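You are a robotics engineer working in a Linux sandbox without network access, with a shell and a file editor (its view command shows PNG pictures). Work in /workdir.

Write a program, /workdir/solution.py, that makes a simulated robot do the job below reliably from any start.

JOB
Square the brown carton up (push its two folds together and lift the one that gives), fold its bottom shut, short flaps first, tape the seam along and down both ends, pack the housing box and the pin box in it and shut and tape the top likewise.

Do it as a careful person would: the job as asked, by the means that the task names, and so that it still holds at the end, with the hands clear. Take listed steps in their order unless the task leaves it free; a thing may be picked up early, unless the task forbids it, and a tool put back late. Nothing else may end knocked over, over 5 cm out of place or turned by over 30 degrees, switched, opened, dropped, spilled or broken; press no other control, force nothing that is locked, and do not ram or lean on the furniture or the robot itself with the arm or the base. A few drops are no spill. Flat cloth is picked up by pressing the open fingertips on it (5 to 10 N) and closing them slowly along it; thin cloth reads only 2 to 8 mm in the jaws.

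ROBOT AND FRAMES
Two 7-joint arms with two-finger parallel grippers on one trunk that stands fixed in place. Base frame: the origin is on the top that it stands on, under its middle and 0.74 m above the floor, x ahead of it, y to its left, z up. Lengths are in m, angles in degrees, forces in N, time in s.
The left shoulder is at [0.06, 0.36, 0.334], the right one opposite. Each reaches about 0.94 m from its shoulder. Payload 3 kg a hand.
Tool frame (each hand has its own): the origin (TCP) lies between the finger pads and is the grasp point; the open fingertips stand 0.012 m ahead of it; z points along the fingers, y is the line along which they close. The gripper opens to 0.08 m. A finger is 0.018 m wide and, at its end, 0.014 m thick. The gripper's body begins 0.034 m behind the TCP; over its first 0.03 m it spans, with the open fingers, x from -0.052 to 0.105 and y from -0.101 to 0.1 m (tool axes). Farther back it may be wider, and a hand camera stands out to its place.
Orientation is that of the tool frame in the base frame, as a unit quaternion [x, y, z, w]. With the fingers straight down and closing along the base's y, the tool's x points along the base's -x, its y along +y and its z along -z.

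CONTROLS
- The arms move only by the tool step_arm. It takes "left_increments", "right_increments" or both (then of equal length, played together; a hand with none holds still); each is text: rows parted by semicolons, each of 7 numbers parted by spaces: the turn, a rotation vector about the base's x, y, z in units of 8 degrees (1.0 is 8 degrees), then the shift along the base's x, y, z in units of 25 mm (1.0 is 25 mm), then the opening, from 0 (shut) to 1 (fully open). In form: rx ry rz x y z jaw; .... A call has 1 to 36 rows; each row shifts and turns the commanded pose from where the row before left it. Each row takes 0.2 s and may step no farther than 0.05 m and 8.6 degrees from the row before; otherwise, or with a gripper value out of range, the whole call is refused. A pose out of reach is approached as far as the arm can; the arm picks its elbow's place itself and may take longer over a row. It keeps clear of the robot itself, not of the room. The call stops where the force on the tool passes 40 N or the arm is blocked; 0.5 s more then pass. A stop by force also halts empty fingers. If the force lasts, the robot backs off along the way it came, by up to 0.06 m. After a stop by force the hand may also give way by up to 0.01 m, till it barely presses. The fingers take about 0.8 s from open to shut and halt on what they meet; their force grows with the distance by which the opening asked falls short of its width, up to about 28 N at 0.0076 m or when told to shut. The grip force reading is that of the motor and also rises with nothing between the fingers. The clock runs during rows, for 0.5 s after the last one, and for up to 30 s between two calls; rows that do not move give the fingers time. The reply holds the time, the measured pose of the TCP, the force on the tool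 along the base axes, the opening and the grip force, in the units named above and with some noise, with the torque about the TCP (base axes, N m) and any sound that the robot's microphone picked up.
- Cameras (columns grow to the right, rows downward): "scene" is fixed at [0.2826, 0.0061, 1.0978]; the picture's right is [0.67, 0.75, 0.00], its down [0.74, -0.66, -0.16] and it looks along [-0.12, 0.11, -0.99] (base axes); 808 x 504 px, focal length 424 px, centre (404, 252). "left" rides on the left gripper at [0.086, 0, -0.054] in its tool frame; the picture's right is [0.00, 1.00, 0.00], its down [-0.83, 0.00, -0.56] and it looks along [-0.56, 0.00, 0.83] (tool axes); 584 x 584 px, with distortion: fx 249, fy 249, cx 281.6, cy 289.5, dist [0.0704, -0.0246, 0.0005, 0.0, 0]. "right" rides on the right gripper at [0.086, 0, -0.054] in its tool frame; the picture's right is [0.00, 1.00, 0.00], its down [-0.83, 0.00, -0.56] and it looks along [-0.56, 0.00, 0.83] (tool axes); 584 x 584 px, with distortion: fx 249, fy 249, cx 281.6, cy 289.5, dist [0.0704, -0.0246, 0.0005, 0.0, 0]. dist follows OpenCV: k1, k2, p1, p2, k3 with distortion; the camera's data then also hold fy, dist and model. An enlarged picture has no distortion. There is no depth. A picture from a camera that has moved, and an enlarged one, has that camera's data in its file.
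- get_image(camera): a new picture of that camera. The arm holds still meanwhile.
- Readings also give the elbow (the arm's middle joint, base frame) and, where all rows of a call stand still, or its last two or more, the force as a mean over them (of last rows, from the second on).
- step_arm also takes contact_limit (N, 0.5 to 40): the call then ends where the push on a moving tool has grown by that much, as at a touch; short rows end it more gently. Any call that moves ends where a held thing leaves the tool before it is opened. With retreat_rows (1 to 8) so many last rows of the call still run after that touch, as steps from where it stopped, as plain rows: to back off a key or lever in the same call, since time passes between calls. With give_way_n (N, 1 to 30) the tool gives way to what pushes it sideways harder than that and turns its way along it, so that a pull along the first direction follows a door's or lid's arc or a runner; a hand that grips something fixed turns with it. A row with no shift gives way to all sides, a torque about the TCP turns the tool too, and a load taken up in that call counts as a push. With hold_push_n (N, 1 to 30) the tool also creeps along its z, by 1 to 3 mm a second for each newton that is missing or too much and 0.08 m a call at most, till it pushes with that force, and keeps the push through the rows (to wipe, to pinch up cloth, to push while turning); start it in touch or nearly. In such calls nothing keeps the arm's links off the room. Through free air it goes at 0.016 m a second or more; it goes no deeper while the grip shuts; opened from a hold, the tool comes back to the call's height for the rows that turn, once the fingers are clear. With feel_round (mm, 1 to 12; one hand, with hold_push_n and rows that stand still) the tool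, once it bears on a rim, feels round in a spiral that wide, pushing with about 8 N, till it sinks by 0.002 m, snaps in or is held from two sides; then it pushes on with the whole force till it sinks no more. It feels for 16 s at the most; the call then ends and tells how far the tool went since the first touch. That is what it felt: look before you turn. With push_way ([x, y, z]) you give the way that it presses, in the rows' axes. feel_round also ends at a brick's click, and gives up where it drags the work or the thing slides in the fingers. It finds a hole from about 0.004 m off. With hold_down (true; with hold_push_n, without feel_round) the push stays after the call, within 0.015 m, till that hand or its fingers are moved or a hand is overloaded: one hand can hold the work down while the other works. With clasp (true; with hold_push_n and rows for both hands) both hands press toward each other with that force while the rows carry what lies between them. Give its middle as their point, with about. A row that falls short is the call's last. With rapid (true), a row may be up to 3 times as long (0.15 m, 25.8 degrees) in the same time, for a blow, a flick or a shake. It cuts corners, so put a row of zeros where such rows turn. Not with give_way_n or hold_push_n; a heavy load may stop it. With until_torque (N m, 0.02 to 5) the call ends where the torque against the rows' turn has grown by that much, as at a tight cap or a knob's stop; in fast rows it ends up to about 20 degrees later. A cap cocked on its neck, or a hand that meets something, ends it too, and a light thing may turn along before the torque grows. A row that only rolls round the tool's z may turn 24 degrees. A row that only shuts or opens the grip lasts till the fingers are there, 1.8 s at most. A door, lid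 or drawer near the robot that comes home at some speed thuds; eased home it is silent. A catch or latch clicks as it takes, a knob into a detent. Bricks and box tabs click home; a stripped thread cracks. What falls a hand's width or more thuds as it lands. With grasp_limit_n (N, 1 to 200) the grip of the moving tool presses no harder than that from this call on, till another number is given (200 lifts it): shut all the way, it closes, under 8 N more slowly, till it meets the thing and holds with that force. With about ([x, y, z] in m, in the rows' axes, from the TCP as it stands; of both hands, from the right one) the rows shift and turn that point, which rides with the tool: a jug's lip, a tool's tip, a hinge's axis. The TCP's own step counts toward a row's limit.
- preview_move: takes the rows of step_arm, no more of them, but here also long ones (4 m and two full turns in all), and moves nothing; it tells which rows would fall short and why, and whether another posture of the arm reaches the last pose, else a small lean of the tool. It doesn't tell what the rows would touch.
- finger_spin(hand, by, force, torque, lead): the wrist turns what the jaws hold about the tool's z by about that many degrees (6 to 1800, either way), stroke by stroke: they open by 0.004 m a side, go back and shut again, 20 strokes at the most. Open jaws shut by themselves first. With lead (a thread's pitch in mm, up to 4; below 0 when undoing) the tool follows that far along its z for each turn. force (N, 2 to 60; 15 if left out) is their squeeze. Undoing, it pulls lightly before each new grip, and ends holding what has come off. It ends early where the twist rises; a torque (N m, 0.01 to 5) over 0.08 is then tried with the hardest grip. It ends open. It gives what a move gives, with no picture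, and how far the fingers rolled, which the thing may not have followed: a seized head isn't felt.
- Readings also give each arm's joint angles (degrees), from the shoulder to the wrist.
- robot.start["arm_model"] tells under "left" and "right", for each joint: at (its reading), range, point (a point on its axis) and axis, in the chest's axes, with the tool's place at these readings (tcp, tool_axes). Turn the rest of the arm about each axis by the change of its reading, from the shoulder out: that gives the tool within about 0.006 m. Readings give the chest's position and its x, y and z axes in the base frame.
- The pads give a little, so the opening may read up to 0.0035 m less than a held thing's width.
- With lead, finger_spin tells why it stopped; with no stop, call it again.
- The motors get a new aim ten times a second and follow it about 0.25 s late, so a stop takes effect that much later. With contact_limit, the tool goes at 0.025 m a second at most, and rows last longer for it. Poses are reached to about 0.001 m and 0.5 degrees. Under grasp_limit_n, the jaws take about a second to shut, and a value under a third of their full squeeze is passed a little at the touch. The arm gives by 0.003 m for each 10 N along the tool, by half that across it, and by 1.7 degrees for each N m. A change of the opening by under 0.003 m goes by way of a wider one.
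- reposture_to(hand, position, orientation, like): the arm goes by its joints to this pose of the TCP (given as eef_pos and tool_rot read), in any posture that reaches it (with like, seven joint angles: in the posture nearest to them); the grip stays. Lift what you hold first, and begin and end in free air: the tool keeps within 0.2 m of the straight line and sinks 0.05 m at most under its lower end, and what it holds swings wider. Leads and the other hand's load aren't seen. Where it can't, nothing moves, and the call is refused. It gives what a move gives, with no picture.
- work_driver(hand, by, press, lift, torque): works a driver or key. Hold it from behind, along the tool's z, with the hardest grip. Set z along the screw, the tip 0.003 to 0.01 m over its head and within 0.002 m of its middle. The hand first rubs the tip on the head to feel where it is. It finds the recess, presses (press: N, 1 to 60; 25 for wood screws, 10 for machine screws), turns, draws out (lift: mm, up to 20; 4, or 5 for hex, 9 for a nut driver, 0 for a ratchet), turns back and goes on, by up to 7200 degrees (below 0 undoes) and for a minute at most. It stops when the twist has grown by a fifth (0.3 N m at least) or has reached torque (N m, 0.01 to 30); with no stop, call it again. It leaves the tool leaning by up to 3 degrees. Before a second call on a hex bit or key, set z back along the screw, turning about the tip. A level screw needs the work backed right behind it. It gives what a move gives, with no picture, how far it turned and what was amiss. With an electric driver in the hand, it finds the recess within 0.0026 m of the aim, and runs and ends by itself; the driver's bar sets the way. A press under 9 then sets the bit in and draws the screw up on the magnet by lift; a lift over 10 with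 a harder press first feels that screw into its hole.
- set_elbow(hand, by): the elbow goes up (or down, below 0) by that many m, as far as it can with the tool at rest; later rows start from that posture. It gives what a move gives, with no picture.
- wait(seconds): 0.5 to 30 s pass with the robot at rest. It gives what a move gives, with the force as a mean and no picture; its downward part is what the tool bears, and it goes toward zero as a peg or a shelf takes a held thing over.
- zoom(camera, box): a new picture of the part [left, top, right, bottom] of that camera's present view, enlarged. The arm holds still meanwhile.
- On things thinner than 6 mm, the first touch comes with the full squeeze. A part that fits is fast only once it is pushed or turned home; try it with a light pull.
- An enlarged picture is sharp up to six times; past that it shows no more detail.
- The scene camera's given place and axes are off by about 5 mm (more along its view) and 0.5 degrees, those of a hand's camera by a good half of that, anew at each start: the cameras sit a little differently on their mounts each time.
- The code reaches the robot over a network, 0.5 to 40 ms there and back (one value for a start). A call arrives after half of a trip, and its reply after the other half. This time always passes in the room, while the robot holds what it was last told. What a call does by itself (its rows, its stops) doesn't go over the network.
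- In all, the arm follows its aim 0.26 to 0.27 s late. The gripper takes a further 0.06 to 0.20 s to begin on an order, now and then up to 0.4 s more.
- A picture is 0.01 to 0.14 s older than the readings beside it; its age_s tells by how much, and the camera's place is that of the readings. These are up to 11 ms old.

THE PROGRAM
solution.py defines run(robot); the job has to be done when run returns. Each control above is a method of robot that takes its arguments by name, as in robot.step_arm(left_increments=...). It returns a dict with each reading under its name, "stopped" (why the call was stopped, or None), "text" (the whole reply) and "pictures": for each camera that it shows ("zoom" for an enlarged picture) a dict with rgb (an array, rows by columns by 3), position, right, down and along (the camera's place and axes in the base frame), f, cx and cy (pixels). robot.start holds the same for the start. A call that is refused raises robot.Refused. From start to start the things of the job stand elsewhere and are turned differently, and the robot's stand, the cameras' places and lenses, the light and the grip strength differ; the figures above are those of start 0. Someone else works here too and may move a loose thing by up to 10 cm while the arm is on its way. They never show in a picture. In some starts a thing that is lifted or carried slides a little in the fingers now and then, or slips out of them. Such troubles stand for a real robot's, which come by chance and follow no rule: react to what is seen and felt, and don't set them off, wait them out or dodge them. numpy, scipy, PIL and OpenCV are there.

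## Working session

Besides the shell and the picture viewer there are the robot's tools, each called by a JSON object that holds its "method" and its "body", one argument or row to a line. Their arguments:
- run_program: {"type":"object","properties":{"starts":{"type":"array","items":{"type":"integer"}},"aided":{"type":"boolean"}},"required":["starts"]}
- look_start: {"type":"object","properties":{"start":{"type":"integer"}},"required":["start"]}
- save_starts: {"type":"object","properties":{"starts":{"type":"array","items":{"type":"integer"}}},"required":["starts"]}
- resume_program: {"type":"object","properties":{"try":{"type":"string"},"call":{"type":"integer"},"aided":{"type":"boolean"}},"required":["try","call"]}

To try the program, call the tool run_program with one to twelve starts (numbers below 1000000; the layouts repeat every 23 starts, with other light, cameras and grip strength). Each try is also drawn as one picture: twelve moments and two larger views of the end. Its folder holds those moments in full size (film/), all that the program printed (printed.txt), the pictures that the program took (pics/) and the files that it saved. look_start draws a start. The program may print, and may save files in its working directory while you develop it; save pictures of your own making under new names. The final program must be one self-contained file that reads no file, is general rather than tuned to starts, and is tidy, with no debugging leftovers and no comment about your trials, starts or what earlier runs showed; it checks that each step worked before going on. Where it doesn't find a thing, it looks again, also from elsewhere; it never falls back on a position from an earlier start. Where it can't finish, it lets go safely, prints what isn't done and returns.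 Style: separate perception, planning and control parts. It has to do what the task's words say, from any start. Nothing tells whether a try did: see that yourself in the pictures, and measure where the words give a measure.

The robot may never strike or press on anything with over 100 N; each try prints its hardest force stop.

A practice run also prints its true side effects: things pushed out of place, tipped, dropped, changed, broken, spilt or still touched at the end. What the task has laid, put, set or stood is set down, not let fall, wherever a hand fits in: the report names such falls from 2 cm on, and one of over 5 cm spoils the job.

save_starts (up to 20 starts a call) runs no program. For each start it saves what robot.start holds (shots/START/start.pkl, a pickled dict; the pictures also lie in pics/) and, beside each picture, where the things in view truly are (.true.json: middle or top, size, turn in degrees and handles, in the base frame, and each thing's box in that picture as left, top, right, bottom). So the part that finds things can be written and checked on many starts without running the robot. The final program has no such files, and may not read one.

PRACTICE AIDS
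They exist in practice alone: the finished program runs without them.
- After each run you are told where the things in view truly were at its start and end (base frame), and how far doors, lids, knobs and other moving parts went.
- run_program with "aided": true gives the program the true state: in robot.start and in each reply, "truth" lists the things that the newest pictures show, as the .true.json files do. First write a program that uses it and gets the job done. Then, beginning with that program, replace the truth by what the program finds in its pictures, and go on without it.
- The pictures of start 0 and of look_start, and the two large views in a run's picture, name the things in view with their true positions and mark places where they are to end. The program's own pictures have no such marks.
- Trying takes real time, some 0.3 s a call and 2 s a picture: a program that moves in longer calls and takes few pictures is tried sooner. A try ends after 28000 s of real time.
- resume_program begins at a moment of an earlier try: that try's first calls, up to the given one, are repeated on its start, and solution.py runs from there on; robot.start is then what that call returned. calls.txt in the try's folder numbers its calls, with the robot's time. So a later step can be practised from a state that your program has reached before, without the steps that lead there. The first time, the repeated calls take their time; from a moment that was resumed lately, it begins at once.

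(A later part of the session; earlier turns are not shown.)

```bash
cd /workdir && cat src/h_job.py
```

```text
# ======================================================================================
# The job: its steps
# ======================================================================================

WORK_X = 0.2                             # the carton is worked on here, between the arms and clear of the post
ASIDE = {"housing box": (0.25, 0.268), "pin box": (0.265, 0.367)}      # on the side away from the gun
TAPING_PLACES = ((0.2, 0.05, 2), (0.19, 0.05, -2.5), (0.18, 0.024, -2.2))     # x, y toward the gun's side, and yaw
OVERBEND = 136                           # the walls keep square once they have been this far
PINCH = 0.011                            # the jaws' aim as they crease a short flap
HOLD = 11                                # N with which the free hand holds the carton for the tape
TEAR = 0.17                              # tape that is drawn out this far parts


class Job:
    """Each step begins from what the bench knows, so it can be taken up again after a trouble."""

    def __init__(self, robot):
        self.rig = Rig(robot)
        self.room, self.bench = self.rig.room, Bench(self.rig)
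        self.gun_home = None             # where the gun belongs, while it is away from there
        self.gun_room = 0.4              # the least score of a grip at which the gun is not slid to a better place
        self.stack = {}                  # the heights of the boxes in the carton

    @property
    def side(self):
        return self.bench.side

    @property
    def carton(self):
        return self.bench.carton

    def steps(self):
        return [("look the table over", self.survey),
                ("set the boxes aside", self.park_boxes),
                ("square the carton up", self.square_up),
                ("stand it bottom up", self.stand_up),
                ("fold the bottom's short flaps", self.fold_short_flaps),
                ("fold the bottom's long flaps", self.fold_long_flaps),
                ("tape the bottom", self.tape),
                ("turn the carton upright", self.turn_upright),
                ("pack the boxes", self.pack_boxes),
                ("fold the top's short flaps", self.fold_short_flaps),
                ("fold the top's long flaps", self.fold_long_flaps),
                ("tape the top", self.tape)]

    def do(self):
        steps = self.steps()
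        while steps and self.attempt(*steps[0]):
            del steps[0]
        with suppress(Trouble):
            self.rig.rest(LEFT, RIGHT)
        print("Not done: " + "; ".join(name for name, _ in steps) + "." if steps else "The carton is packed and taped.")

    def attempt(self, name, step):
        for _ in range(8):
            try:
                step()
                return True
            except Trouble as trouble:
                print(f"While trying to {name}: {trouble}.")
                self.let_go()
        return False

    def let_go(self):
        """Opens the hands a little and lifts them clear. The tape gun is put back first."""
        rig = self.rig
        if self.holds_gun():
            with suppress(Trouble):
                self.break_off()
        free = [-self.side] if self.holds_gun() else list(ARM_NAME)
        for arm in free:
            self.room.loads[arm] = NO_LOAD
            with suppress(Trouble):
                if rig.opening(arm) > 0.004:
                    rig.set_jaws({arm: min(max(rig.opening(arm) + 0.012, 0.06), JAW_SPAN)})
                if rig.tool(arm)[2, 3] < 0.3:
                    rig.shift(arm, Z * min(0.32 - rig.tool(arm)[2, 3], 0.18), stride=0.01, exact=False)
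        for arm in free:
            with suppress(Trouble):
                rig.rest(arm)

    def survey(self):
        self.rig.go({arm: [raised(self.rig.tool(arm), max(0.48 - self.rig.tool(arm)[2, 3], 0))] for arm in ARM_NAME},
                    stride=0.04, exact=False)
        self.rig.rest(LEFT, RIGHT)
        self.bench.survey()
        for arm in (-self.side, self.side):
            if arm not in self.rig.corrections:
                self.bench.true_camera(arm)

    def drag(self, arm, way, force=6, reach=0.02):
        """Follows a drag way with the fingertips pressed on the thing."""
        rig = self.rig
        if rig.go({arm: [way[0], raised(way[1], 0.012)]}, stride=0.01, contact_limit=10) or not rig.feel(arm, -Z * reach):
            raise Trouble("the fingertips did not find what they were to drag")
        rig.bear(arm, -Z, force)
        rig.bear(arm, -Z, force, way[1:-1], rest=1, stride=0.01, swing=2.5)
        rig.shift(arm, way[-1][:3, 3] - way[-2][:3, 3])

    # ---- the boxes

    def aside(self, name):
        return mirrored(flat_pose(*ASIDE[name], 0), -self.side)

    def astray(self, name):
        return np.linalg.norm(difference(self.bench.frames[name], self.aside(name))[0])

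    def park_boxes(self):
        for name in sorted(BOX_SIZE, key=lambda name: -self.bench.frames[name][0, 3]):
            if self.astray(name) > 0.01:
                self.carry_box(name, self.aside(name), 0.045)

    def keep_boxes_aside(self):
        """Makes sure of the room beside the carton before the hands work low down there."""
        self.bench.find_boxes(-self.side, np.mean([self.aside(name)[:2, 3] for name in BOX_SIZE], 0))
        for name in [*BOX_SIZE] * 2:
            if self.astray(name) > 0.025:
                self.slide_box(name, self.aside(name))
        self.rig.rest(self.side)

    def pack_boxes(self):
        bench = self.bench
        for name in sorted(set(BOX_SIZE) - set(self.stack), key=lambda name: bench.sizes[name][2]):
            floor = BOARD + sum(self.stack.values())
            for _ in range(3):
                if bench.packed(name, floor):
                    break
                self.rig.rest(-self.side)
                self.carry_box(name, raised(self.carton.frame, floor), self.carton.middle + OPEN_END + 0.015, narrow=True)
            else:
                raise Trouble(f"the {name} does not lie in the carton's middle")
            self.stack[name] = bench.sizes[name][2]

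    def reach_box(self, name, goal, height, narrow):
        """Brings the hand over a box and returns the way to carry it. Where the hand has no room, room is made first."""
        bench, arm, touch = self.bench, self.side, (name, "table") + (CARTON, *self.stack) * narrow

        def grip_ways(frame):
            return box_ways(frame, bench.sizes[name], goal, height, narrow)

        for _ in range(5):
            if best_score(self.room, arm, grip_ways(bench.frames[name]), touch) > 0.08:
                self.rig.set_jaws({arm: JAW_SPAN - 0.004})
                if way := bench.approach(arm, name, grip_ways, touch):
                    return way
            elif narrow:
                box = max(set(BOX_SIZE) - set(self.stack), key=self.astray)
                self.slide_box(box, self.aside(box))
            else:
                self.slide_box(name, flat_pose(WORK_X, np.clip(bench.frames[name][1, 3], -0.15, 0.15), 0))
        raise Trouble(f"the {name} is out of reach")

    def slide_box(self, name, place):
        def ways(frame):
            return slide_ways(frame, bench.sizes[name], place)

        bench, arm, touch = self.bench, self.side, (name, "table")
        self.rig.rest(-arm)
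        if best_score(self.room, arm, ways(bench.frames[name]), touch) > 0 and (way := bench.approach(arm, name, ways, touch)):
            self.rig.set_jaws({arm: 0})
            self.drag(arm, way)
            bench.put(name, moved(bench.frames[name], way[-2][:3, 3] - way[1][:3, 3]))

    def carry_box(self, name, goal, height, narrow=False):
        rig, arm = self.rig, self.side
        above, pick, lifted, over, put, away = self.reach_box(name, goal, height, narrow)
        width = self.bench.sizes[name][1]
        rig.go({arm: [above, raised(pick, 0.055)]})
        if rig.go({arm: [pick]}, stride=0.005, contact_limit=6):
            raise Trouble(f"a finger met something beside the {name}")
        rig.set_jaws({arm: 0}, rest=6)
        if abs(rig.opening(arm) + 0.002 - width) > 0.005:
            raise Trouble(f"the fingers missed the {name}")
        try:
            self.set_down(arm, [lifted, over, raised(put, HOVER)])
        except Blocked:
            self.set_down(arm, [raised(rig.tool(arm), lifted[2, 3] - rig.tool(arm)[2, 3]), lifted, raised(pick, HOVER)])
            raise
        rig.set_jaws({arm: width + 0.01})
        self.bench.put(name, goal)
        rig.go({arm: [raised(put, 0.03), away]}, stride=0.012)

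    def set_down(self, arm, way):
        """Takes what the hand holds along a way, and lowers it at the end till it stands."""
        self.rig.go({arm: way}, stride=0.015)
        if not self.rig.feel(arm, -Z * (HOVER + 0.012)):
            raise Blocked("a held thing found no ground")

    # ---- squaring up

    def square_up(self):
        self.keep_boxes_aside()
        if self.bench.tube is None or self.bench.find_tube() < 25:
            self.draw_flat_carton()
        if self.bench.opening < 78:
            self.raise_walls(self.bench.opening)
            self.rig.rest(self.side)
            self.bench.find_tube()
        if abs(self.bench.opening - 90) > 12:
            raise Trouble("the carton does not stay square")

    def draw_flat_carton(self):
        side, arm, bench = self.side, -self.side, self.bench
        goal, to_tube = flat_pose(WORK_X + 0.005, side * (WIDTH / 2 - 0.055), 0), pose(-Y * side * WIDTH / 2)
        frame = bench.look_at(arm, CARTON) if bench.tube is None else bench.tube @ np.linalg.inv(to_tube)
        for tries in range(5):
            if steps_between(frame, goal, 0.008 + 0.002 * tries, 2 + tries / 2) == 1:
                return bench.put_tube(frame @ to_tube, 2)
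            if steps_between(frame, goal, 0.045, 35) == 1:
                self.align_flat_carton([frame, goal])
            else:
                frames = [frame, flat_pose(WORK_X, 0.6 * frame[1, 3] + 0.4 * goal[1, 3], 0), goal]
                presses = [press_pose(x, -side * y, 3 * BOARD, yaw)
                           for x in (0, 0.05) for y in (0.05, 0.11) for yaw in range(0, 360, 90)]
                way = self.rig.begin(arm, [drag_way(press, frames) for press in presses], (CARTON, "table"))
                self.rig.set_jaws({arm: JAW_SPAN})
                self.drag(arm, way)
            bench.put(CARTON, goal)
            frame = bench.look_at(arm, CARTON)
        raise Trouble("the flat carton does not come to the middle")

    def align_flat_carton(self, frames):
        """One hand can draw the flat carton along, but it takes two to turn it."""
        rig = self.rig
        ways = rig.begin_both({arm: align_ways(arm, self.side, frames) for arm in ARM_NAME}, (CARTON, "table"))
        rig.set_jaws(dict.fromkeys(ARM_NAME, 0))
        rig.go({arm: [raised(way[1], 0.012)] for arm, way in ways.items()}, stride=0.01, contact_limit=10)
        if not all(rig.feel(arm, -Z * 0.024, force=5) for arm in ARM_NAME):
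            raise Trouble("the fingertips did not find the flat carton")
        rig.play({arm: [raised(way[1], 0.002), *way[1:]] for arm, way in ways.items()}, stride=0.006)
        rig.rest(self.side)

    def raise_walls(self, first):
        """Pushes the two folds together and lifts the one that gives, from an opening to past square."""
        rig, side = self.rig, self.side
        tube = moved(self.bench.tube, -side * slid(first))

        def ways(*stations):
            return {arm: [tube @ mirrored(hand(*station), side) for station in stations]
                    for arm, hand in ((-side, stop_pose), (side, lift_pose))}

        openings = [first] + [opening for opening in (5, 10, 20, *range(30, 70, 5), 70, 80, 93) if opening > first]
        plan = ways((first, -0.015), *((opening, 0) for opening in openings))
        plan[side] += ways((110, 0), (OVERBEND, 0))[side]
        rig.begin_both({arm: [[raised(way[0], 0.05), *way]] for arm, way in plan.items()}, (CARTON, "table"))
        rig.set_jaws({-side: 0.06, side: 0})
        if rig.go({arm: way[:1] for arm, way in plan.items()}, stride=0.005, contact_limit=8):
            raise Trouble("a hand came down on the carton")
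        squeeze, needed = 0.002, 21 if first < 25 else 2
        rig.go(ways((first, squeeze)), stride=0.004, rest=3)
        while (force := side * rig.force(side)[1]) < needed:
            if squeeze > 0.016:
                raise Trouble("the hands found no carton between them")
            step = np.clip((needed + 3 - force) / 5000, 0.0005, 0.003)
            rig.play(ways((first, squeeze), (first, squeeze + step)), rest=3)
            squeeze += step
        eased = np.diff(np.interp(openings, (5, 10, 20, 30, 40, 50), (0, 0.0005, 0.002, 0.004, 0.004, 0.002)))
        for start, end, ease in zip(openings, openings[1:], eased):
            step = np.clip((8 - force) / 2500, -0.002, 0.002) * (start >= 30) - ease
            rig.play(ways((start, squeeze), (end, squeeze + step)), stride=0.005, rest=3)
            squeeze, force = squeeze + step, side * rig.force(side)[1]
            if end == 30 and force > 25:
                raise Trouble("the fold does not give")
        self.bench.put_tube(moved(tube, side * slid(90)), 90)
        rig.bear(side, rig.tool(side)[:3, 2], 20, rest=14, hold_down=True)      # till the hand's body lies on the upper wall
        if rig.tool(side)[2, 3] < WIDTH - 0.02:
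            raise Trouble("the fold slipped off the fingertips")
        rig.go({-side: [moved(rig.tool(-side), -side * Y * 0.01), moved(rig.tool(-side), -side * Y * 0.035 + Z * 0.02)]}, stride=0.005)
        rig.rest(-side)
        arc = ways(*((opening, 0) for opening in np.linspace(93, OVERBEND, 7)))[side]
        rig.bear(side, -Z, 20, arc[:3], rest=1, stride=0.005)
        rig.bear(side, -Z, 12, arc[2:], rest=45, stride=0.005)
        rig.play({side: [arc[-1], *(raised(tool, 0.008) for tool in arc[::-1]), raised(arc[0], 0.05)]}, stride=0.004)

    # ---- turning it over

    def clasp(self, stations):
        """Takes the carton between the fingertips through stations (centre, roll, lean, lean_to)."""
        rig = self.rig

        def off(arm, station):
            return raised(clasp_pose(arm, *station, gap=0.016), 0.012)

        ways = {arm: [clasp_pose(arm, *station) for station in stations] for arm in ARM_NAME}
        self.keep_boxes_aside()
        rig.set_jaws(dict.fromkeys(ARM_NAME, 0))
        rig.begin_both({arm: [[off(arm, stations[0]), *way, off(arm, stations[-1])]] for arm, way in ways.items()}, (CARTON,))
        closing = {arm: [clasp_pose(arm, *stations[0], gap=gap) for gap in (0.008, 0.002)] for arm in ARM_NAME}
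        if all(rig.go(closing, stride=0.004, contact_limit=15) for _ in range(2)):      # a swinging elbow can feign one touch
            raise Trouble("a hand met something beside the carton")
        rig.go({arm: [] for arm in ARM_NAME}, rest=10, clasp=True, hold_push_n=10)
        span = [left[1, 3] - right[1, 3] for left, right in ((rig.tool(LEFT), rig.tool(RIGHT)), (ways[LEFT][0], ways[RIGHT][0]))]
< truncated lines 293-314 >
...arton(self, goal, slack=1):
        """Slides the standing carton to a place, with light fingertips on its long flaps. These give, so the hand turns too far."""
        rig, arm = self.rig, -self.side
        for tries in range(6):
            carton, near = self.carton, slack + tries / 3
            if steps_between(carton.frame, goal, 0.004 * near, 1.5 * near) == 1:
                return
            above = 0.045 * cos(carton.bends["+x"]) / sin(carton.bends["+x"])
            presses = [press_pose(0, 0, carton.top + above, yaw) for yaw in (0, 180)]
            frames = [carton.frame, goal @ flat_pose(0, 0, np.clip(2 * (yaw_of(goal) - carton.yaw), -5 - tries, 5 + tries)), goal]
            way = rig.begin(arm, [drag_way(press, frames) for press in presses], (CARTON,))
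            rig.set_jaws({arm: JAW_SPAN})
            self.drag(arm, way, force=5, reach=0.02 + above)
            self.bench.put_carton(replace(carton, x=goal[0, 3], y=goal[1, 3], yaw=yaw_of(goal)))
            self.bench.find_carton()
        raise Trouble("the carton does not come to its place")

    def turn_upright(self):
        below = 0.019
        if self.carton.middle > UPRIGHT_MIDDLE:
            self.bench.find_carton()
            self.shift_carton(flat_pose(WORK_X, 0, 0))
            start, air = raised(self.carton.frame, self.carton.middle - below), pose((0.235, 0, 0.18))
            end = pose((WORK_X, 0, SHUT_END + 0.0015 + below))
            self.clasp([(start, 176, 27, 9), (raised(start, 0.025), 176, 27, 9)]
                       + [(air, roll, 27, 9) for roll in np.linspace(176, -18, 21)]
                       + [(raised(end, 0.03), -18, 27, 20), (end, -18, 27, 20)])
            self.bench.put_carton(Carton(WORK_X, 0, 0, UPRIGHT_MIDDLE))
        self.bench.find_carton()

    # ---- the flaps

    def fold_short_flaps(self):
        """Each is folded by the arm from the other side, which has more room there."""
        for arm in (-self.side, self.side):
            flap = "+y" if arm == RIGHT else "-y"
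            if self.carton.bends[flap] < 80:
                self.bench.find_carton([flap], arm)
                if self.carton.bends[flap] < FOLDED:
                    self.fold_flap(arm, flap)
                self.crease_flap(arm, flap)

    def fold_long_flaps(self):
        self.fold_short_flaps()
        self.bench.find_carton(LONG_FLAPS)
        for flap in LONG_FLAPS:
            if self.carton.bends[flap] < FOLDED:
                self.fold_flap(-self.side, flap)

    def fold_flap(self, arm, flap):
        """Leads a flap down to level by its edge. It springs half way back."""
        rig, bends = self.rig, np.linspace(self.carton.bends[flap], 90, 19)
        ways = [[raised(way[0], 0.03), *way] for way in edge_ways(self.carton, flap, bends)]
        _, first, *arc = rig.begin(arm, ways, (CARTON,))
        rig.set_jaws({arm: 0})
        rig.go({arm: [raised(first, 0.006)]}, stride=0.01)
        if not rig.feel(arm, -Z * 0.013, force=2, stride=0.001):
            raise Trouble("the fingertips missed a flap's edge")
        presses = np.interp(bends, (10, 30, 50), (0.003, 0.0018, 0.0008))      # a steep flap follows only by friction
        pressed, *arc = [raised(tool, rig.tool(arm)[2, 3] - first[2, 3] - press) for tool, press in zip([first, *arc], presses)]
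        rig.go({arm: [pressed]}, stride=0.002)
        if rig.play({arm: [pressed, *arc]}, stride=0.004, rest=3, contact_limit=25):
            if flap in LONG_FLAPS:
                self.bench.put_carton(replace(self.carton, bends={**self.carton.bends, **dict.fromkeys(SHORT_FLAPS, 75)}))
            raise Trouble("a flap is in the way of another")
        rig.go({arm: [*arc[:6:-2], raised(arc[7], 0.05)]}, stride=0.008)
        self.bench.put_carton(replace(self.carton, bends={**self.carton.bends, flap: SPRUNG}))
        self.bench.find_carton([flap], arm)
        if self.carton.bends[flap] < FOLDED:
            raise Trouble("a flap did not follow the fingertips")

    def crease_flap(self, arm, flap):
        """Pinches a short flap against its wall, so that it stays down by itself."""
        rig = self.rig
        way = rig.begin(arm, [[raised(way[0], 0.04), *way] for way in crease_ways(self.carton, flap)], (CARTON,))
        rig.set_jaws({arm: CREASE_JAWS})
        if rig.go({arm: way}, stride=0.005, contact_limit=20):
            raise Trouble("a finger met the carton's rim")
        spring = rig.force(arm)[2]
        for jaws, rest in ((0.05, 3), (0.03, 3), (PINCH, 4), (PINCH, 8), (0.03, 2), (0.05, 2), (CREASE_JAWS, 2)):
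            with suppress(Slipped):      # the flap glides along the finger that bends it
                rig.set_jaws({arm: jaws}, rest)
            spring = max(spring, rig.force(arm)[2])
        rig.go({arm: [way[-3], way[-5], raised(way[-5], 0.1)]}, stride=0.008)
        if spring < 1.3:
            raise Trouble("a short flap escaped the pinch")
        self.bench.put_carton(replace(self.carton, bends={**self.carton.bends, flap: CREASED}))

    # ---- the tape

    def tape(self):
        if self.gun_home is not None:
            self.take_gun()
            self.return_gun()
        self.bench.find_carton(LONG_FLAPS)
        least = min(self.carton.bends[flap] for flap in LONG_FLAPS)
        if least > 80 and self.bench.taped():
            return
        if least < FOLDED:
            self.fold_long_flaps()
        plan = self.bring_to_tape()
        self.hold_shut(plan.holder)
        self.take_gun()
        self.run_tape(plan)
        self.return_gun()
        if not self.bench.taped():
            raise Trouble("the tape does not lie along the seam and down both ends")

    def bring_to_tape(self):
        """Slides the carton to where the arms have most room to tape it, and returns the plan for that."""
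        def rating(place):
            plans = [plan_taping(self.room, self.side, replace(place, yaw=place.yaw + by), gun_grip()) for by in (-1.2, 1.2)]
            return min(plan.score if plan else -1 for plan in plans)

        self.rig.rest(self.side)
        goal = max((replace(self.carton, x=x, y=y * self.side, yaw=yaw, shear=0) for x, y, yaw in TAPING_PLACES), key=rating)
        for slack in (1, 0.4):
            self.shift_carton(goal.frame, slack)
            plan = plan_taping(self.room, self.side, self.carton, gun_grip())
            if plan and plan.score > 0:
                return plan
        raise Trouble("the arms have no room to tape")

    def hold_shut(self, option):
        """The free hand shuts the long flaps and keeps them so. Its fingers close as the flaps' edges near each other."""
        rig, arm = self.rig, -self.side
        _, above, *way = option.way
        rig.travel(arm, option.path[0])
        rig.set_jaws({arm: JAW_SPAN})
        rig.go({arm: [above]}, stride=0.01)
        for tool, (aside, _) in zip(way, hold_spots()):
            rig.jaws[arm] = min(2 * aside / abs(tool[:3, 1] @ self.carton.frame[:3, 0]), JAW_SPAN)
            with suppress(Slipped):
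                rig.go({arm: [raised(tool, 0.002)]}, stride=0.003, rest=0, contact_limit=30)
        rig.bear(arm, -Z, HOLD, rest=16, hold_down=True)
        if not -0.008 < rig.tool(arm)[2, 3] - way[-1][2, 3] < 0.003:
            raise Trouble("the long flaps do not shut")

    def back_up(self, way):
        """The free hand presses on the shut carton, so that the gun cannot take that along."""
        rig, arm = self.rig, -self.side
        rig.set_jaws({arm: 0.05})
        rig.go({arm: [raised(way[-1], 0.015)]}, stride=0.01)
        if not rig.feel(arm, -Z * 0.025):
            raise Trouble("the fingertips did not find the carton")
        rig.bear(arm, -Z, HOLD, rest=12, hold_down=True)

    def release(self, way):
        self.rig.go({-self.side: [raised(way[-1], 0.012), way[0]]}, stride=0.008, exact=False)
        self.rig.rest(-self.side)

    def run_tape(self, plan):
        """Rolls the gun up one end, along the seam and down the other end, and tips it to cut."""
        rig, arm = self.rig, self.side
        legs, along = tape_legs(self.carton, gun_grip()), self.carton.frame[:3, 1]
        push = np.interp(rig.grip(arm), (20, 34), (6, 8.5))      # in a weak grip, a full push twists the gun

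        def roll(leg, direction, settle=12, **manner):
            rig.bear(arm, direction, push, rest=settle)
            rig.bear(arm, direction, push, legs[leg], **{"rest": 1, "stride": 0.003, "swing": 2, **manner})

        @contextmanager
        def unrolling(rips):
            before = len(rig.sounds)
            yield
            if len(rig.sounds) < before + rips or "snap" in rig.sounds[before:]:
                raise Trouble("the tape does not come off the roll as it should")

        rig.travel(arm, plan.gun.path[0])
        rig.go({arm: legs["near"]}, stride=0.005)
        with unrolling(2):
            self.meet_wall(-along)
            roll("up", -along)
        with unrolling(1):
            rig.play({arm: legs["over"]}, stride=0.003)
            roll("lock", -Z)
        self.bench.put_carton(self.carton.shut)
        self.release(plan.holder.way)
        with unrolling(6):
            roll("along", -Z, stride=0.004)
        rig.travel(-arm, plan.backstop.path[0])
        self.back_up(plan.backstop.way)
        roll("end", -Z)
        rig.play({arm: legs["round"]}, stride=0.003)
        legs = self.tack()
        roll("down", along, settle=2, stride=0.002)
        roll("cut", along, rest=6, swing=1.5)
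        if self.tape_runs():
            raise Trouble("the tape was not cut")
        rig.play({arm: legs["away"]}, stride=0.005)
        with suppress(Blocked):
            self.release(plan.backstop.way)

    def tack(self):
        """Presses the roller on the last wall till the tape takes, and returns the legs that lead on from there.

        A weak grip lets the gun twist before that. The hand makes up for it as far as its arm has room.
        """
        rig, arm, along = self.rig, self.side, self.carton.frame[:3, 1]
        spare = next((twist for twist in range(15, 4, -1)
                      if rig.onward(arm, [tape_legs(self.carton, gun_grip(twist + 1))["down"]], (CARTON,))), 4)
        runs = [tape_legs(self.carton, gun_grip(twist), LAST_SLOPE - max(twist - spare, 0)) for twist in range(19)]
        heard, taken = len(rig.sounds), 0
        self.meet_wall(along)
        for before, legs in zip(runs, runs[1:]):
            rig.play({arm: [before["down"][0], legs["down"][0]]}, rest=2)
            taken += "rip" in rig.sounds[heard:]
            if taken > 3 or -rig.force(arm) @ along > 5.5:
                break
        return legs

    def meet_wall(self, direction):
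        if not self.rig.feel(self.side, direction * 0.025):
            raise Trouble("the roller found no wall")

    def tape_runs(self):
        """Whether tape joins the gun to the carton: it rips as it comes off the roll, and snaps as it parts."""
        return self.rig.sounds[-1:] == ["rip"]

    def break_off(self):
        """Draws the gun away till its tape parts, while the free hand holds the carton, and puts it back."""
        rig, arm, carton = self.rig, self.side, self.carton
        roller = carry_points(np.linalg.inv(carton.frame) @ rig.tool(arm) @ np.linalg.inv(gun_grip()), ROLLER)
        outward = np.sign(roller[1]) * Y
        if np.all(np.abs(roller) < (WIDTH / 2, LENGTH / 2 + 0.05, carton.top + 0.04)):
            rig.shift(arm, outward * 0.012 + Z * 0.012, stride=0.004, exact=False)
        if self.tape_runs():
            with suppress(Trouble):
                if rig.tool(-arm)[2, 3] > carton.top + 0.04:
                    self.back_up(rig.begin(-arm, backstop_ways(carton) + hold_ways(carton), (CARTON,)))
                rig.bear(-arm, -Z, HOLD, hold_down=True)
            pulls = [[moved(rig.tool(arm), TEAR * pull / np.linalg.norm(pull))] for pull in (Z + X, Z, Z + outward, Z + X + outward)]
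            rig.go({arm: rig.onward(arm, pulls, (CARTON,)) or pulls[0]}, stride=0.005, exact=False)
        if rig.tool(-arm)[2, 3] < carton.top + 0.06:
            rig.shift(-arm, Z * 0.07, stride=0.006, exact=False)
        rig.rest(-arm)
        self.return_gun()

    def holds_gun(self):
        return self.gun_home is not None and GUN not in self.room.blocks and 0.012 < self.rig.opening(self.side) < 0.045

    def free_gun(self):
        """Looks at the gun, and slides it a little if it lies too near the arm's foot to be gripped."""
        def score(frame):
            return best_score(self.room, arm, [gun_way(frame)], touch)

        rig, arm, touch = self.rig, self.side, (GUN, "table")
        for _ in range(3):
            frame = self.bench.look_at(arm, GUN)
            if score(frame) > self.gun_room:
                return frame
            self.gun_room, outward = 0.12, np.r_[frame[:2, 3] - (SHOULDER[0], -arm * SHOULDER[1]), 0]
            spots = {by: moved(frame, outward / np.linalg.norm(outward) * by) for by in (0.015, 0.022, 0.029, 0.04, 0.06, 0.09)}
            spot = next((spot for by, spot in spots.items() if score(spot) > (0.6 if by < 0.025 else 0.3)), None)
            if spot is None:
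                continue
            presses = [press_pose(*ROLL[:2], 2 * GUN_HALF_THICKNESS, yaw, lean, X) for yaw in (0, 90, 180) for lean in (15, 35)]
            way = rig.begin(arm, [drag_way(press, [frame, spot], 0.03) for press in presses], touch)
            rig.set_jaws({arm: 0})
            self.drag(arm, way, force=8)
            self.bench.put(GUN, spot)
        raise Trouble("the tape gun is out of reach")

    def take_gun(self):
        if self.holds_gun():
            return
        rig, arm, frame = self.rig, self.side, self.free_gun()
        above, pick = rig.begin(arm, [gun_way(frame)], (GUN, "table"))
        rig.jaws[arm] = 0.06
        rig.go({arm: [above]}, rest=4)
        if rig.go({arm: [raised(pick, 0.005)]}, stride=0.005, contact_limit=6):
            raise Trouble("a finger met something beside the tape gun's handle")
        if not rig.feel(arm, -Z * 0.013, force=3, stride=0.001):
            raise Trouble("the hand did not come down on the tape gun's handle")
        rig.set_jaws({arm: 0}, rest=8)
        if not 0.017 < rig.opening(arm) < 0.025:
            raise Trouble("the fingers missed the tape gun's handle")
        if self.gun_home is None:
            self.gun_home = frame
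        self.room.blocks.pop(GUN)
        self.room.loads[arm] = gun_load(gun_grip())
        rig.go({arm: [above]}, stride=0.01, exact=False)

    def return_gun(self):
        rig, arm = self.rig, self.side
        _, home = rig.begin(arm, [gun_way(self.gun_home)], ("table",))
        self.set_down(arm, [raised(home, HOVER)])
        rig.set_jaws({arm: 0.06}, rest=6)
        self.room.loads[arm] = NO_LOAD
        self.bench.put(GUN, self.gun_home)
        self.gun_home = None
        rig.shift(arm, Z * 0.05)
        rig.rest(arm)


def run(robot):
    Job(robot).do()
```

```bash
cd /workdir && cat src/d_plan.py src/f_control.py
```

```text
# ======================================================================================
# Planning: room to move
# ======================================================================================

ARM_GAP = 0.022                          # the robot keeps its arms this far apart
FOOT_GAP = 0.016                         # and this far from their feet, though not what they hold
SHOULDER_GAP, BULGE_GAP = 0.012, 0.028   # and a wrist, and the forearm's bulge, this far from the shoulder
FINE = (0.008, 2.5)                      # shift and turn between the poses at which a way is tried


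@dataclass
class Block:
    """A box that the arms keep clear of."""
    frame: np.ndarray
    half: np.ndarray

    @classmethod
    def around(cls, frame, points):
        low, high = np.min(points, 0), np.max(points, 0)
        return cls(frame @ pose((low + high) / 2), (high - low) / 2)

    def gaps(self, centres, radii):
        beyond = np.abs((centres - self.frame[:3, 3]) @ self.frame[:3, :3]) - self.half
        return np.linalg.norm(np.maximum(beyond, 0), axis=-1) + np.minimum(beyond.max(-1), 0) - radii


def sphere_gap(centres, radii, others, other_radii):
    squares = ((centres ** 2).sum(-1)[..., None] + (others ** 2).sum(-1)[..., None, :]
               - 2 * centres @ others.swapaxes(-1, -2))
    return (np.sqrt(np.maximum(squares, 0)) - radii[:, None] - other_radii).min((-1, -2))


@dataclass
class Room:
    """Where the arms are, what they hold and what stands about."""
    joints: dict
    loads: dict = field(default_factory=lambda: {LEFT: NO_LOAD, RIGHT: NO_LOAD})
    blocks: dict = field(default_factory=dict)

    def with_arm(self, arm, joints):
        """The same room with an arm in another posture, or in several at once."""
        return replace(self, joints={**self.joints, arm: joints})

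    def blockers(self, camera):
        """Spheres (x, y, z, radius) of all that may stand in a camera's view."""
        spheres = [BASE_SPHERES + (0, 0, 0, FOOT_GAP), POST_SPHERES[POST_SPHERES[:, 2] < 0.9]]
        for arm, joints in self.joints.items():
            own = np.column_stack(arm_spheres(arm, joints, self.loads[arm]))
            spheres.append(np.delete(own, [HAND + 5, HAND + 6], 0) if camera == arm else own)
        return np.vstack(spheres) + (0, 0, 0, 0.006)

    def clearance(self, arm, joints, touch=()):
        """The least gap in each posture. The hand and its load may touch what `touch` names."""
        centres, radii = arm_spheres(arm, joints, self.loads[arm])

        def part(first, last=None):
            return centres[..., first:last, :], radii[first:last]

        def limbs(name):
            return part(0, HAND if name in touch else None)

        low, low_radii = limbs("table")
        index = np.arange(len(radii))
        foot_margin = FOOT_GAP * (index < LOAD)
        shoulder_margin = np.where(index <= WRIST, BULGE_GAP, SHOULDER_GAP) * (index < LOAD)
        other, other_radii = arm_spheres(-arm, np.atleast_2d(self.joints[-arm]), self.loads[-arm])
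        other_radii = np.tile(other_radii + ARM_GAP * (np.arange(len(other_radii)) < LOAD), len(other))
        gaps = [(low[..., 2] - low_radii).min(-1),
                sphere_gap(*part(2), POST_SPHERES[:, :3], POST_SPHERES[:, 3]),
                sphere_gap(centres[..., ELBOW:, :], (radii + foot_margin)[ELBOW:], BASE_SPHERES[:, :3], BASE_SPHERES[:, 3]),
                sphere_gap(centres[..., WRIST - 2:, :], (radii + shoulder_margin)[WRIST - 2:], *part(0, WEB)),
                sphere_gap(*part(HAND), *part(WEB, ELBOW)),
                sphere_gap(*part(HAND), *part(FORE, WRIST)),
                sphere_gap(centres, radii - ARM_GAP * (index >= LOAD), other.reshape(-1, 3), other_radii)]
        gaps += [block.gaps(*limbs(name)).min(-1) for name, blocks in self.blocks.items() for block in blocks]
        return np.min(gaps, 0)


@dataclass
class Option:
    """One way, followed from one posture. A score of 1 is roomy, below 0 it cannot be done."""
    score: float
    way: list
    path: np.ndarray


def options(room, arm, way, touch=(), starts=None, spacing=12):
    """Rates a way for every posture that it can begin in."""
    if starts is None:
        starts = postures(arm, way[0], spacing)
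        starts = starts[room.clearance(arm, starts, touch) > -0.005] if len(starts) else starts
    if not len(starts):
        return []
    paths, errors = follow(arm, starts, subdivide(way, *FINE))
    samples = paths[:, ::-3]
    dexterity = np.linalg.svd(Chain(samples).jacobian(), compute_uv=False)[..., -1].min(1)
    scores = np.min([joint_margin(paths).min(1) / 16, room.clearance(arm, samples, touch).min(1) / 0.03,
                     (dexterity - 0.005) / 0.025, 1.5 - errors / 0.004], 0)
    return sorted((Option(score, way, path) for score, path in zip(scores, paths)), key=lambda o: -o.score)


def best_score(room, arm, ways, touch):
    return max((option.score for way in ways for option in options(room, arm, way, touch)), default=-1)


def ranked(room, arm, found):
    """Workable options, the roomy ones that begin near the present posture first."""
    def merit(option):
        return min(option.score, 0.9) - 0.0008 * np.abs(option.path[0] - room.joints[arm]).sum()
    return sorted((option for option in found if option.score > 0), key=merit, reverse=True)


def paired(room, ways, touch):
    """The best option of each arm's ways, which both go together till the shorter one ends, or None."""
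    legs = min(len(choice[0]) for choice in ways.values())
    common = {arm: len(subdivide(choice[0][:legs], *FINE)) for arm, choice in ways.items()}

    def score(pair):
        left, right = (pair[arm].path[common[arm] - 1::-10] for arm in (LEFT, RIGHT))
        gaps = room.with_arm(RIGHT, right).clearance(LEFT, left, touch)
        return min(0.9, gaps.min() / 0.03, *(option.score for option in pair.values()))

    found = [ranked(room, arm, [option for way in choice for option in
                                options(room.with_arm(-arm, REST), arm, way, touch, spacing=8)])[:8]
             for arm, choice in ways.items()]
    best = max((dict(zip(ways, pair)) for pair in itertools.product(*found)), key=score, default=None)
    return best if best and score(best) > 0 else None


def route(room, arm, goal, seed=0):
    """Postures that lead to the goal in straight joint moves, with all the room there is, or None.

    A load is kept near the direct way if that can be done, so that it stays over the table.
    """
    near = [(0.022, detour) for detour in (0.1, 0.2, 0.35) if len(room.loads[arm])]
    for margin, detour in near + [(margin, np.inf) for margin in (0.03, 0.018, 0.01, 0.005)]:
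        if path := _grow_trees(room, arm, goal, margin, detour, np.random.default_rng(seed)):
            return path
    return None


def _grow_trees(room, arm, goal, margin, detour, random):
    """Grows a random tree from each end till they see each other, and cuts the path's corners."""
    def load_place(joints):
        return arm_spheres(arm, joints, room.loads[arm])[0][:, LOAD:].mean(1)

    ends = np.array([room.joints[arm], goal])
    end_gaps = room.clearance(arm, ends) - 0.003

    def free_part(a, b):
        """The postures on the line from a to b, as far as they are clear, and whether that is all."""
        line = np.linspace(a, b, int(np.abs(a - b).max() / 2.5) + 2)
        away = np.maximum(np.abs(line[:, None] - ends).max(-1) - 4, 0)
        clear = room.clearance(arm, line) >= np.minimum(margin, (end_gaps + 0.0008 * away).min(1))
        if detour < np.inf:
            places, bounds = load_place(line), load_place(ends)
            clear &= np.all((places > bounds.min(0) - detour) & (places < bounds.max(0) + detour), 1)
        return (line, True) if clear.all() else (line[:max(clear.argmin() - 1, 0)], False)

    def extend(tree, lure):
        branch = tree[np.linalg.norm(np.array([branch[-1] for branch in tree]) - lure, axis=1).argmin()]
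        line, whole = free_part(branch[-1], lure)
        if len(line) < 2:
            return None, False
        tree.append(branch + [line[-1]])
        return tree[-1], whole

    if free_part(*ends)[1]:
        return [goal]
    trees = [[[ends[0]]], [[ends[1]]]]
    for i in range(1200):
        own, other = trees[i % 2], trees[1 - i % 2]
        lure = own[random.integers(len(own))][-1] + random.normal(0, random.uniform(5, 35), 7)
        branch, _ = extend(own, np.clip(lure, JOINT_LOW + 5, JOINT_HIGH - 5))
        reply, met = extend(other, branch[-1]) if branch else (None, False)
        if met:
            path = (branch + reply[-2::-1])[::-1 if i % 2 else 1]
            for _ in range(80):
                first, last = np.sort(random.integers(0, len(path), 2))
                if last > first + 1 and free_part(path[first], path[last])[1]:
                    path = path[:first + 1] + path[last:]
            return path[1:]
    return None
# ======================================================================================
# Control
# ======================================================================================

class Rig:
    """The robot's controls in terms of poses. It keeps the arms of its room up to date."""

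    def __init__(self, robot):
        self.robot, self.readings, self.sounds = robot, {}, []
        self.room = Room({})
        self._note(robot.start)
        self.jaws = dict.fromkeys(ARM_NAME, JAW_SPAN)
        self.corrections = {}            # of the hands' cameras

    def _note(self, reply):
        self.readings.update(reply)
        self.room.joints.update({arm: np.array(self._read(arm, "joint angles")) for arm in ARM_NAME})
        for line in reply.get("text", "").splitlines():
            if line.startswith("heard"):
                self.sounds += re.findall("rip|snap", line)
        return reply

    def _read(self, arm, name):
        return self.readings[f"{ARM_NAME[arm]}_{name}"]

    def _judge(self, reply, exact=True):
        """Whether a call has ended at a touch that was asked for. Other stops are troubles."""
        stop = self._note(reply)["stopped"]
        if stop and "held thing left" in stop:
            raise Slipped("a thing slipped out of the fingers")
        if stop and "as much as was asked" not in stop:
            raise Blocked(stop)
        if exact and "out of reach" in reply["text"]:
            raise Blocked("an arm fell short of its aim")
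        return bool(stop)

    def tool(self, arm):
        return pose(self._read(arm, "eef_pos"), Rotation.from_quat(self._read(arm, "tool_rot")).as_matrix())

    def force(self, arm):
        return np.array(self._read(arm, "contact_force"))

    def opening(self, arm):
        return self._read(arm, "opening")

    def grip(self, arm):
        return self._read(arm, "grasp_force")

    def view(self, arm=None):
        """A new view from a hand's camera, or from the scene camera."""
        camera = ARM_NAME.get(arm, "scene")
        picture = self._note(self.robot.get_image(camera=camera))["pictures"][camera]
        return View(picture, self.room.blockers(arm), self.corrections.get(arm, pose()))

    def play(self, ways, stride=0.02, swing=5, rest=1, exact=True, **manner):
        """Shifts and turns each hand as its way does, from wherever it is aimed now."""
        rows = {arm: [] for arm in ways}
        for leg in range(max(map(len, ways.values())) - 1):
            ends = {arm: [way[min(leg + i, len(way) - 1)] for i in (0, 1)] for arm, way in ways.items()}
            count = max(steps_between(*pair, stride, swing) for pair in ends.values())
            for arm, pair in ends.items():
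                shift, spin = difference(*pair)
                rows[arm] += [np.r_[spin / 8, shift / 0.025] / count] * count
        for arm in ways:
            rows[arm] = [" ".join(f"{value:.5f}" for value in (*row, self.jaws[arm] / JAW_SPAN))
                         for row in rows[arm] + [np.zeros(6)] * rest]
        for first in range(0, max(map(len, rows.values())), 36):
            increments = {f"{ARM_NAME[arm]}_increments": "; ".join(rows[arm][first:first + 36]) for arm in ways}
            try:
                if self._judge(self.robot.step_arm(**increments, **manner), exact):
                    return True
            except self.robot.Refused as refusal:
                raise Blocked(f"a move was refused: {refusal}") from refusal
        return False

    def go(self, ways, **manner):
        """Leads each hand from where it is through the poses of its way."""
        return self.play({arm: [self.tool(arm), *way] for arm, way in ways.items()}, **manner)

    def shift(self, arm, by, **manner):
        return self.go({arm: [moved(self.tool(arm), by)]}, **manner)

    def feel(self, arm, by, force=2.5, stride=0.002):
        """Creeps along a shift till the tool touches something; tells whether it has."""
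        return self.shift(arm, by, stride=stride, contact_limit=force)

    def bear(self, arm, direction, force, way=None, rest=8, **manner):
        """Pushes in a direction with a steady force, at rest or along a way."""
        self.play({arm: way or [self.tool(arm)]}, rest=rest, hold_push_n=force,
                  push_way=[float(value) for value in direction], **manner)

    def set_jaws(self, jaws, rest=4):
        self.jaws.update(jaws)
        self.go({arm: [] for arm in jaws}, rest=rest)

    def travel(self, arm, goal):
        """Takes an arm to a posture, round whatever is in the way."""
        for attempt in range(10):
            for corner in route(self.room, arm, goal, seed=attempt) or ():
                if not self._swing(arm, corner, 20 if attempt else 55):
                    break
            there = steps_between(self.tool(arm), tool_pose(arm, goal), 0.02, 5) == 1
            if np.abs(self.room.joints[arm] - goal).max() < (25 if there else 12):
                return
        raise Blocked(f"the {ARM_NAME[arm]} arm found no way")

    def _swing(self, arm, goal, most):
        """A straight joint move in pieces; tells whether the arm has kept to it.

        Where a piece is refused, the tool alone is led a little on.
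        """
        start = self.room.joints[arm]
        for joints in np.linspace(start, goal, int(np.ceil((np.abs(goal - start).max() - 0.3) / most)) + 1)[1:]:
            tool = tool_pose(arm, joints)
            try:
                self._judge(self.robot.reposture_to(
                    hand=ARM_NAME[arm], position=tool[:3, 3].tolist(), like=joints.tolist(),
                    orientation=Rotation.from_matrix(tool[:3, :3]).as_quat().tolist()))
            except self.robot.Refused:
                line = np.linspace(self.room.joints[arm], joints, 6)[1:]
                self.go({arm: [tool_pose(arm, q) for q in line if np.abs(q - self.room.joints[arm]).max() <= 20]}, exact=False)
                return False
            if np.abs(self.room.joints[arm] - joints).max() > 20:
                return False
        return True

    def begin(self, arm, ways, touch=()):
        """Takes an arm to the beginning of the best of the ways, and returns that way."""
        found = [option for way in ways for option in options(self.room, arm, way, touch)]
        for option in ranked(self.room, arm, found)[:4]:
            if route(self.room, arm, option.path[0]):
                self.travel(arm, option.path[0])
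                return option.way
        raise Blocked(f"the {ARM_NAME[arm]} arm cannot get at it")

    def onward(self, arm, ways, touch):
        """The best of the ways for an arm to go on from where it is, or None."""
        here, starts = self.tool(arm), self.room.joints[arm][None]
        found = ranked(self.room, arm, [option for way in ways for option in options(self.room, arm, [here, *way], touch, starts)])
        return found[0].way[1:] if found else None

    def begin_both(self, ways, touch):
        """Likewise for both arms, each with its own list of ways."""
        pair = paired(self.room, ways, touch)
        if not pair:
            raise Blocked("the arms cannot both get at it")
        self.rest(list(pair)[1])
        for arm, option in pair.items():
            self.travel(arm, option.path[0])
        return {arm: option.way for arm, option in pair.items()}

    def rest(self, *arms):
        for arm in arms:
            self.travel(arm, REST)
```

```bash
cd /workdir && cat src/g_bench.py && sed -n 290,316p src/h_job.py
```

```text
# ======================================================================================
# The job: keeping track of the things
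# ======================================================================================

GUN_EXTENT = cuboid((-0.154, -0.063, 0), (0.154, 0.063, 2 * GUN_HALF_THICKNESS))
FLAT_EXTENT = cuboid((-OPEN_END, -(LENGTH + WIDTH) / 2, 0), (OPEN_END, (LENGTH + WIDTH) / 2, 3 * BOARD))
OUTLOOKS = ((0, 0), (0, 0.11), (0.1, 0.11), (-0.1, 0.11))      # aside and higher: where to look for the carton from


class Bench:
    """Knows where the things are, and looks for them."""

    def __init__(self, rig):
        self.rig, self.room = rig, rig.room
        self.frames = {}                 # of the boxes, the gun and the flat carton
        self.sizes = dict(BOX_SIZE)      # as each box lies
        self.side = None                 # of the fold that gives; the tape gun lies there too
        self.tube, self.opening = None, 0.0
        self.carton = None

    def put(self, name, frame):
        extent = {GUN: GUN_EXTENT, CARTON: FLAT_EXTENT}[name] if name not in self.sizes else box_shape(self.sizes[name])[0]
        self.frames[name] = frame
        self.room.blocks[name] = [Block.around(frame, extent)]

    def put_tube(self, frame, opening):
        self.tube, self.opening = frame, opening
        self.room.blocks[CARTON] = [Block.around(frame, tube_shape(opening, self.side)[0])]

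    def put_carton(self, carton):
        self.carton = carton
        self.room.blocks[CARTON] = [Block.around(*board) for board in carton.boards()]

    def view_from(self, arm, tools):
        self.rig.begin(arm, [[tool] for tool in tools])
        return self.rig.view(arm)

    def view_over(self, arm, place, height, every=45):
        sides = [turn(Z, yaw) @ X for yaw in range(0, 360, every)]
        return self.view_from(arm, [hand_down(vec(*place[:2], height) + 0.02 * side, side) for side in sides])

    def overviews(self, arm):
        """A view ahead, and one over the arm's own side of the table."""
        return [self.view_from(arm, [hand_down((0.32, arm * 0.13, 0.52), -X)]),
                self.view_from(arm, [hand_down((0.27, arm * 0.36, 0.48), X)])]

    # ---- what lies on the table

    def pick_out(self, name, views, floor=0.0):
        """Notes where a thing is if one of the views shows it well, and tells whether one does."""
        def best(find, *details):
            return max((find(view, *details) for view in views), key=lambda m: m.agreement * m.visible)

        if name in self.sizes:
            lies = [best(find_box, BOX_COLOUR[name], BOX_SIZE[name][order], floor) for order in ([0, 1, 2], [0, 2, 1], [1, 2, 0])]
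            match = max(lies, key=lambda m: m.agreement * min(m.visible, 0.6) + 0.08 * (m.size[2] == self.sizes[name][2]))
        else:
            match = best(find_gun if name == GUN else find_flat_carton)
        if not match.good(0.6):
            return False
        if name in self.sizes:
            self.sizes[name] = match.size
        self.put(name, raised(flat_pose(*match.values), floor))
        return True

    def search(self, name):
        """Looks for a thing from place after place."""
        self.rig.rest(LEFT, RIGHT)
        if self.pick_out(name, [self.rig.view()]):
            return
        for arm in ARM_NAME:
            for place in ((0.2, 0), (0.25, arm * 0.3), (0.2, arm * 0.6), (0, arm * 0.6), (0.45, arm * 0.3)):
                if self.pick_out(name, [self.view_over(arm, place, 0.47)]):
                    return
            self.rig.rest(arm)
        raise Trouble(f"the {name} is nowhere to be seen")

    def survey(self):
        views = [view for arm in ARM_NAME for view in self.overviews(arm)]
        if leaflet := find_leaflet(views[::2]):
            frame, first, last = leaflet
            self.room.blocks["leaflet"] = [Block.around(frame, cuboid((-0.008, first, 0), (0.05, last, LEAFLET_HEIGHT)))]
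        for name in (*BOX_SIZE, GUN, CARTON):
            if not self.pick_out(name, views):
                self.search(name)
        self.side = LEFT if sum(giving_side(view, self.frames[CARTON]) for view in views) > 0 else RIGHT

    def true_camera(self, arm):
        """Looks at a box with the hand turned one way and the opposite way. The box lies half way between."""
        name = min(BOX_SIZE, key=lambda name: np.linalg.norm(self.frames[name][:2, 3] - (0.25, 0)))
        self.rig.rest(-arm)
        for _ in range(3):
            box, seen = self.frames[name][:3, 3], []
            places = [box + part * (vec(0.3, 0, 0) - box) for part in (0.3, 0.6)]
            ways = [[hand_down(place + Z * 0.3, turn(Z, yaw + by) @ (place - box)) for by in (-90, 0, 90)][::order]
                    for place in places for yaw in (0, 180) for order in (1, -1)]
            for part in np.array_split(self.rig.begin(arm, ways), [1]):
                self.rig.go({arm: part}, swing=8, rest=3)
                view = self.rig.view(arm)
                if not self.pick_out(name, [view]):
                    self.search(name)
                    break
                seen.append(self.frames[name][:3, 3])
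            if len(seen) == 2 and np.linalg.norm(seen[1] - seen[0]) < 0.035:
                self.rig.corrections[arm] = camera_correction(view, seen[1], np.mean(seen, 0))
                return
        raise Trouble(f"the {name} is not seen twice in one place")

    def look_at(self, arm, name):
        if not self.pick_out(name, [self.view_over(arm, self.frames[name][:2, 3] + (0.03, 0), 0.36)]):
            self.search(name)
        return self.frames[name]

    def find_boxes(self, arm, place):
        self.rig.rest(-arm)
        view = self.view_over(arm, place, 0.45)
        for name in BOX_SIZE:
            if not self.pick_out(name, [view]):
                self.search(name)

    def approach(self, arm, name, ways_for, touch):
        """Brings a hand over a thing, looks at it from there, and returns the way for where it is.

        There is no way (None) if it is not where it was thought to be.
        """
        self.rig.begin(arm, ways_for(self.frames[name]), touch)
        view = self.rig.view(arm)
        for neighbour in set(BOX_SIZE) - {name}:
            if self.frames[neighbour][2, 3] < BOARD / 2:
                self.pick_out(neighbour, [view])
        if not self.pick_out(name, [view], self.frames[name][2, 3]):
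            hidden = steps_between(self.frames[name], self.look_at(arm, name), 0.01, 10) == 1
            return self.rig.begin(arm, ways_for(self.frames[name]), touch) if hidden else None
        here = self.rig.tool(arm)
        return self.rig.onward(arm, [way for way in ways_for(self.frames[name]) if steps_between(here, way[0], 0.025, 12) == 1], touch)

    # ---- the carton

    def find_tube(self):
        """Looks at the carton on its long wall, and tells how far it is open."""
        arm, middle = -self.side, carry_points(self.tube, tube_shape(self.opening, self.side)[0].mean(0))
        for aside, higher in OUTLOOKS:
            tools = [hand_down((x, middle[1] + aside + y, 0.39 + higher), X) for x in (0.37, 0.39) for y in (0, arm * 0.04)]
            match = fit_tube(self.view_from(arm, tools), self.tube, self.side, self.opening)
            if match.good():
                self.put_tube(flat_pose(*match.values[:3]), match.values[3])
                return self.opening
        raise Trouble("the carton is not to be seen")

    def find_carton(self, doubts=(), arm=None):
        """Looks at the standing carton from above, and returns the view. Long flaps in doubt are not viewed edge on."""
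        arm, every = arm or -self.side, 180 if set(doubts) & set(LONG_FLAPS) else 45
        self.rig.rest(-arm)
        for aside, higher in OUTLOOKS:
            view = self.view_over(arm, (self.carton.x, self.carton.y + aside), self.carton.middle + OPEN_END + 0.17 + higher, every)
            carton, match = fit_carton(view, self.carton, doubts)
            if match.good():
                self.put_carton(carton)
                return view
        raise Trouble("the carton is not to be seen")

    def packed(self, name, floor):
        """Whether a box lies in the carton's middle, clear of where the short flaps swing."""
        view, carton = self.find_carton(), self.carton
        match = find_box(view, BOX_COLOUR[name], self.sizes[name], floor)
        frame = raised(flat_pose(*match.values), floor)
        corners = carry_points(np.linalg.inv(carton.frame) @ frame, box_shape(self.sizes[name])[0])
        reach = np.abs(corners).max(0)
        if match.good(0.5, 0.4) and reach[0] < WIDTH / 2 + 0.015 and reach[1] < LENGTH / 2:
            self.put(name, frame)
            return reach[1] < LENGTH / 2 - FLAP + 0.008
        return False

    def taped(self):
        """Whether tape lies along the whole seam and down both ends."""
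        if not seam_taped(self.find_carton(), self.carton):
            return False
        for end in (self.side, -self.side):
            self.rig.rest(end)
            tools = [self.carton.frame @ hand_down((x, end * 0.15, self.carton.top + 0.08), turn(Z, yaw) @ Y * end)
                     for x in (0, 0.04) for yaw in (0, 25, -25)]
            if not end_taped(self.view_from(-end, tools), self.carton, end):
                return False
        return True
            raise Trouble("a hand met something beside the carton")
        rig.go({arm: [] for arm in ARM_NAME}, rest=10, clasp=True, hold_push_n=10)
        span = [left[1, 3] - right[1, 3] for left, right in ((rig.tool(LEFT), rig.tool(RIGHT)), (ways[LEFT][0], ways[RIGHT][0]))]
        if abs(span[0] - span[1]) > 0.012:
            raise Trouble("the hands found no carton between them")
        rig.play(ways, stride=0.01, clasp=True, hold_push_n=10)
        rig.go({arm: [moved(rig.tool(arm), arm * Y * 0.008), moved(rig.tool(arm), arm * Y * 0.018 + Z * 0.012)]
                for arm in ARM_NAME}, stride=0.004)

    def stand_up(self):
        if not self.carton:
            start, air, end = raised(self.bench.tube, WIDTH / 2 + BOARD), pose((0.235, 0, 0.19)), pose((WORK_X, 0, OPEN_END))
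            roll = 97 * self.side
            try:
                self.clasp([(start, 0, 26, 8), (raised(start, 0.03), 0, 26, 8)]
                           + [(air, part, 26, 8) for part in np.linspace(0, roll, 11)]
                           + [(raised(end, 0.02), roll, 26, 8), (end, roll, 26, 8)])
            except Trouble:
                self.let_go()
                self.bench.find_tube()
                raise
            self.bench.put_carton(Carton(WORK_X, 0, 0, OPEN_END))
        self.bench.find_carton()

    def shift_carton(self, goal, slack=1):
        """Slides the standing carton to a place, with light fingertips on its long flaps. These give, so the hand turns too far."""
        rig, arm = self.rig, -self.side
```

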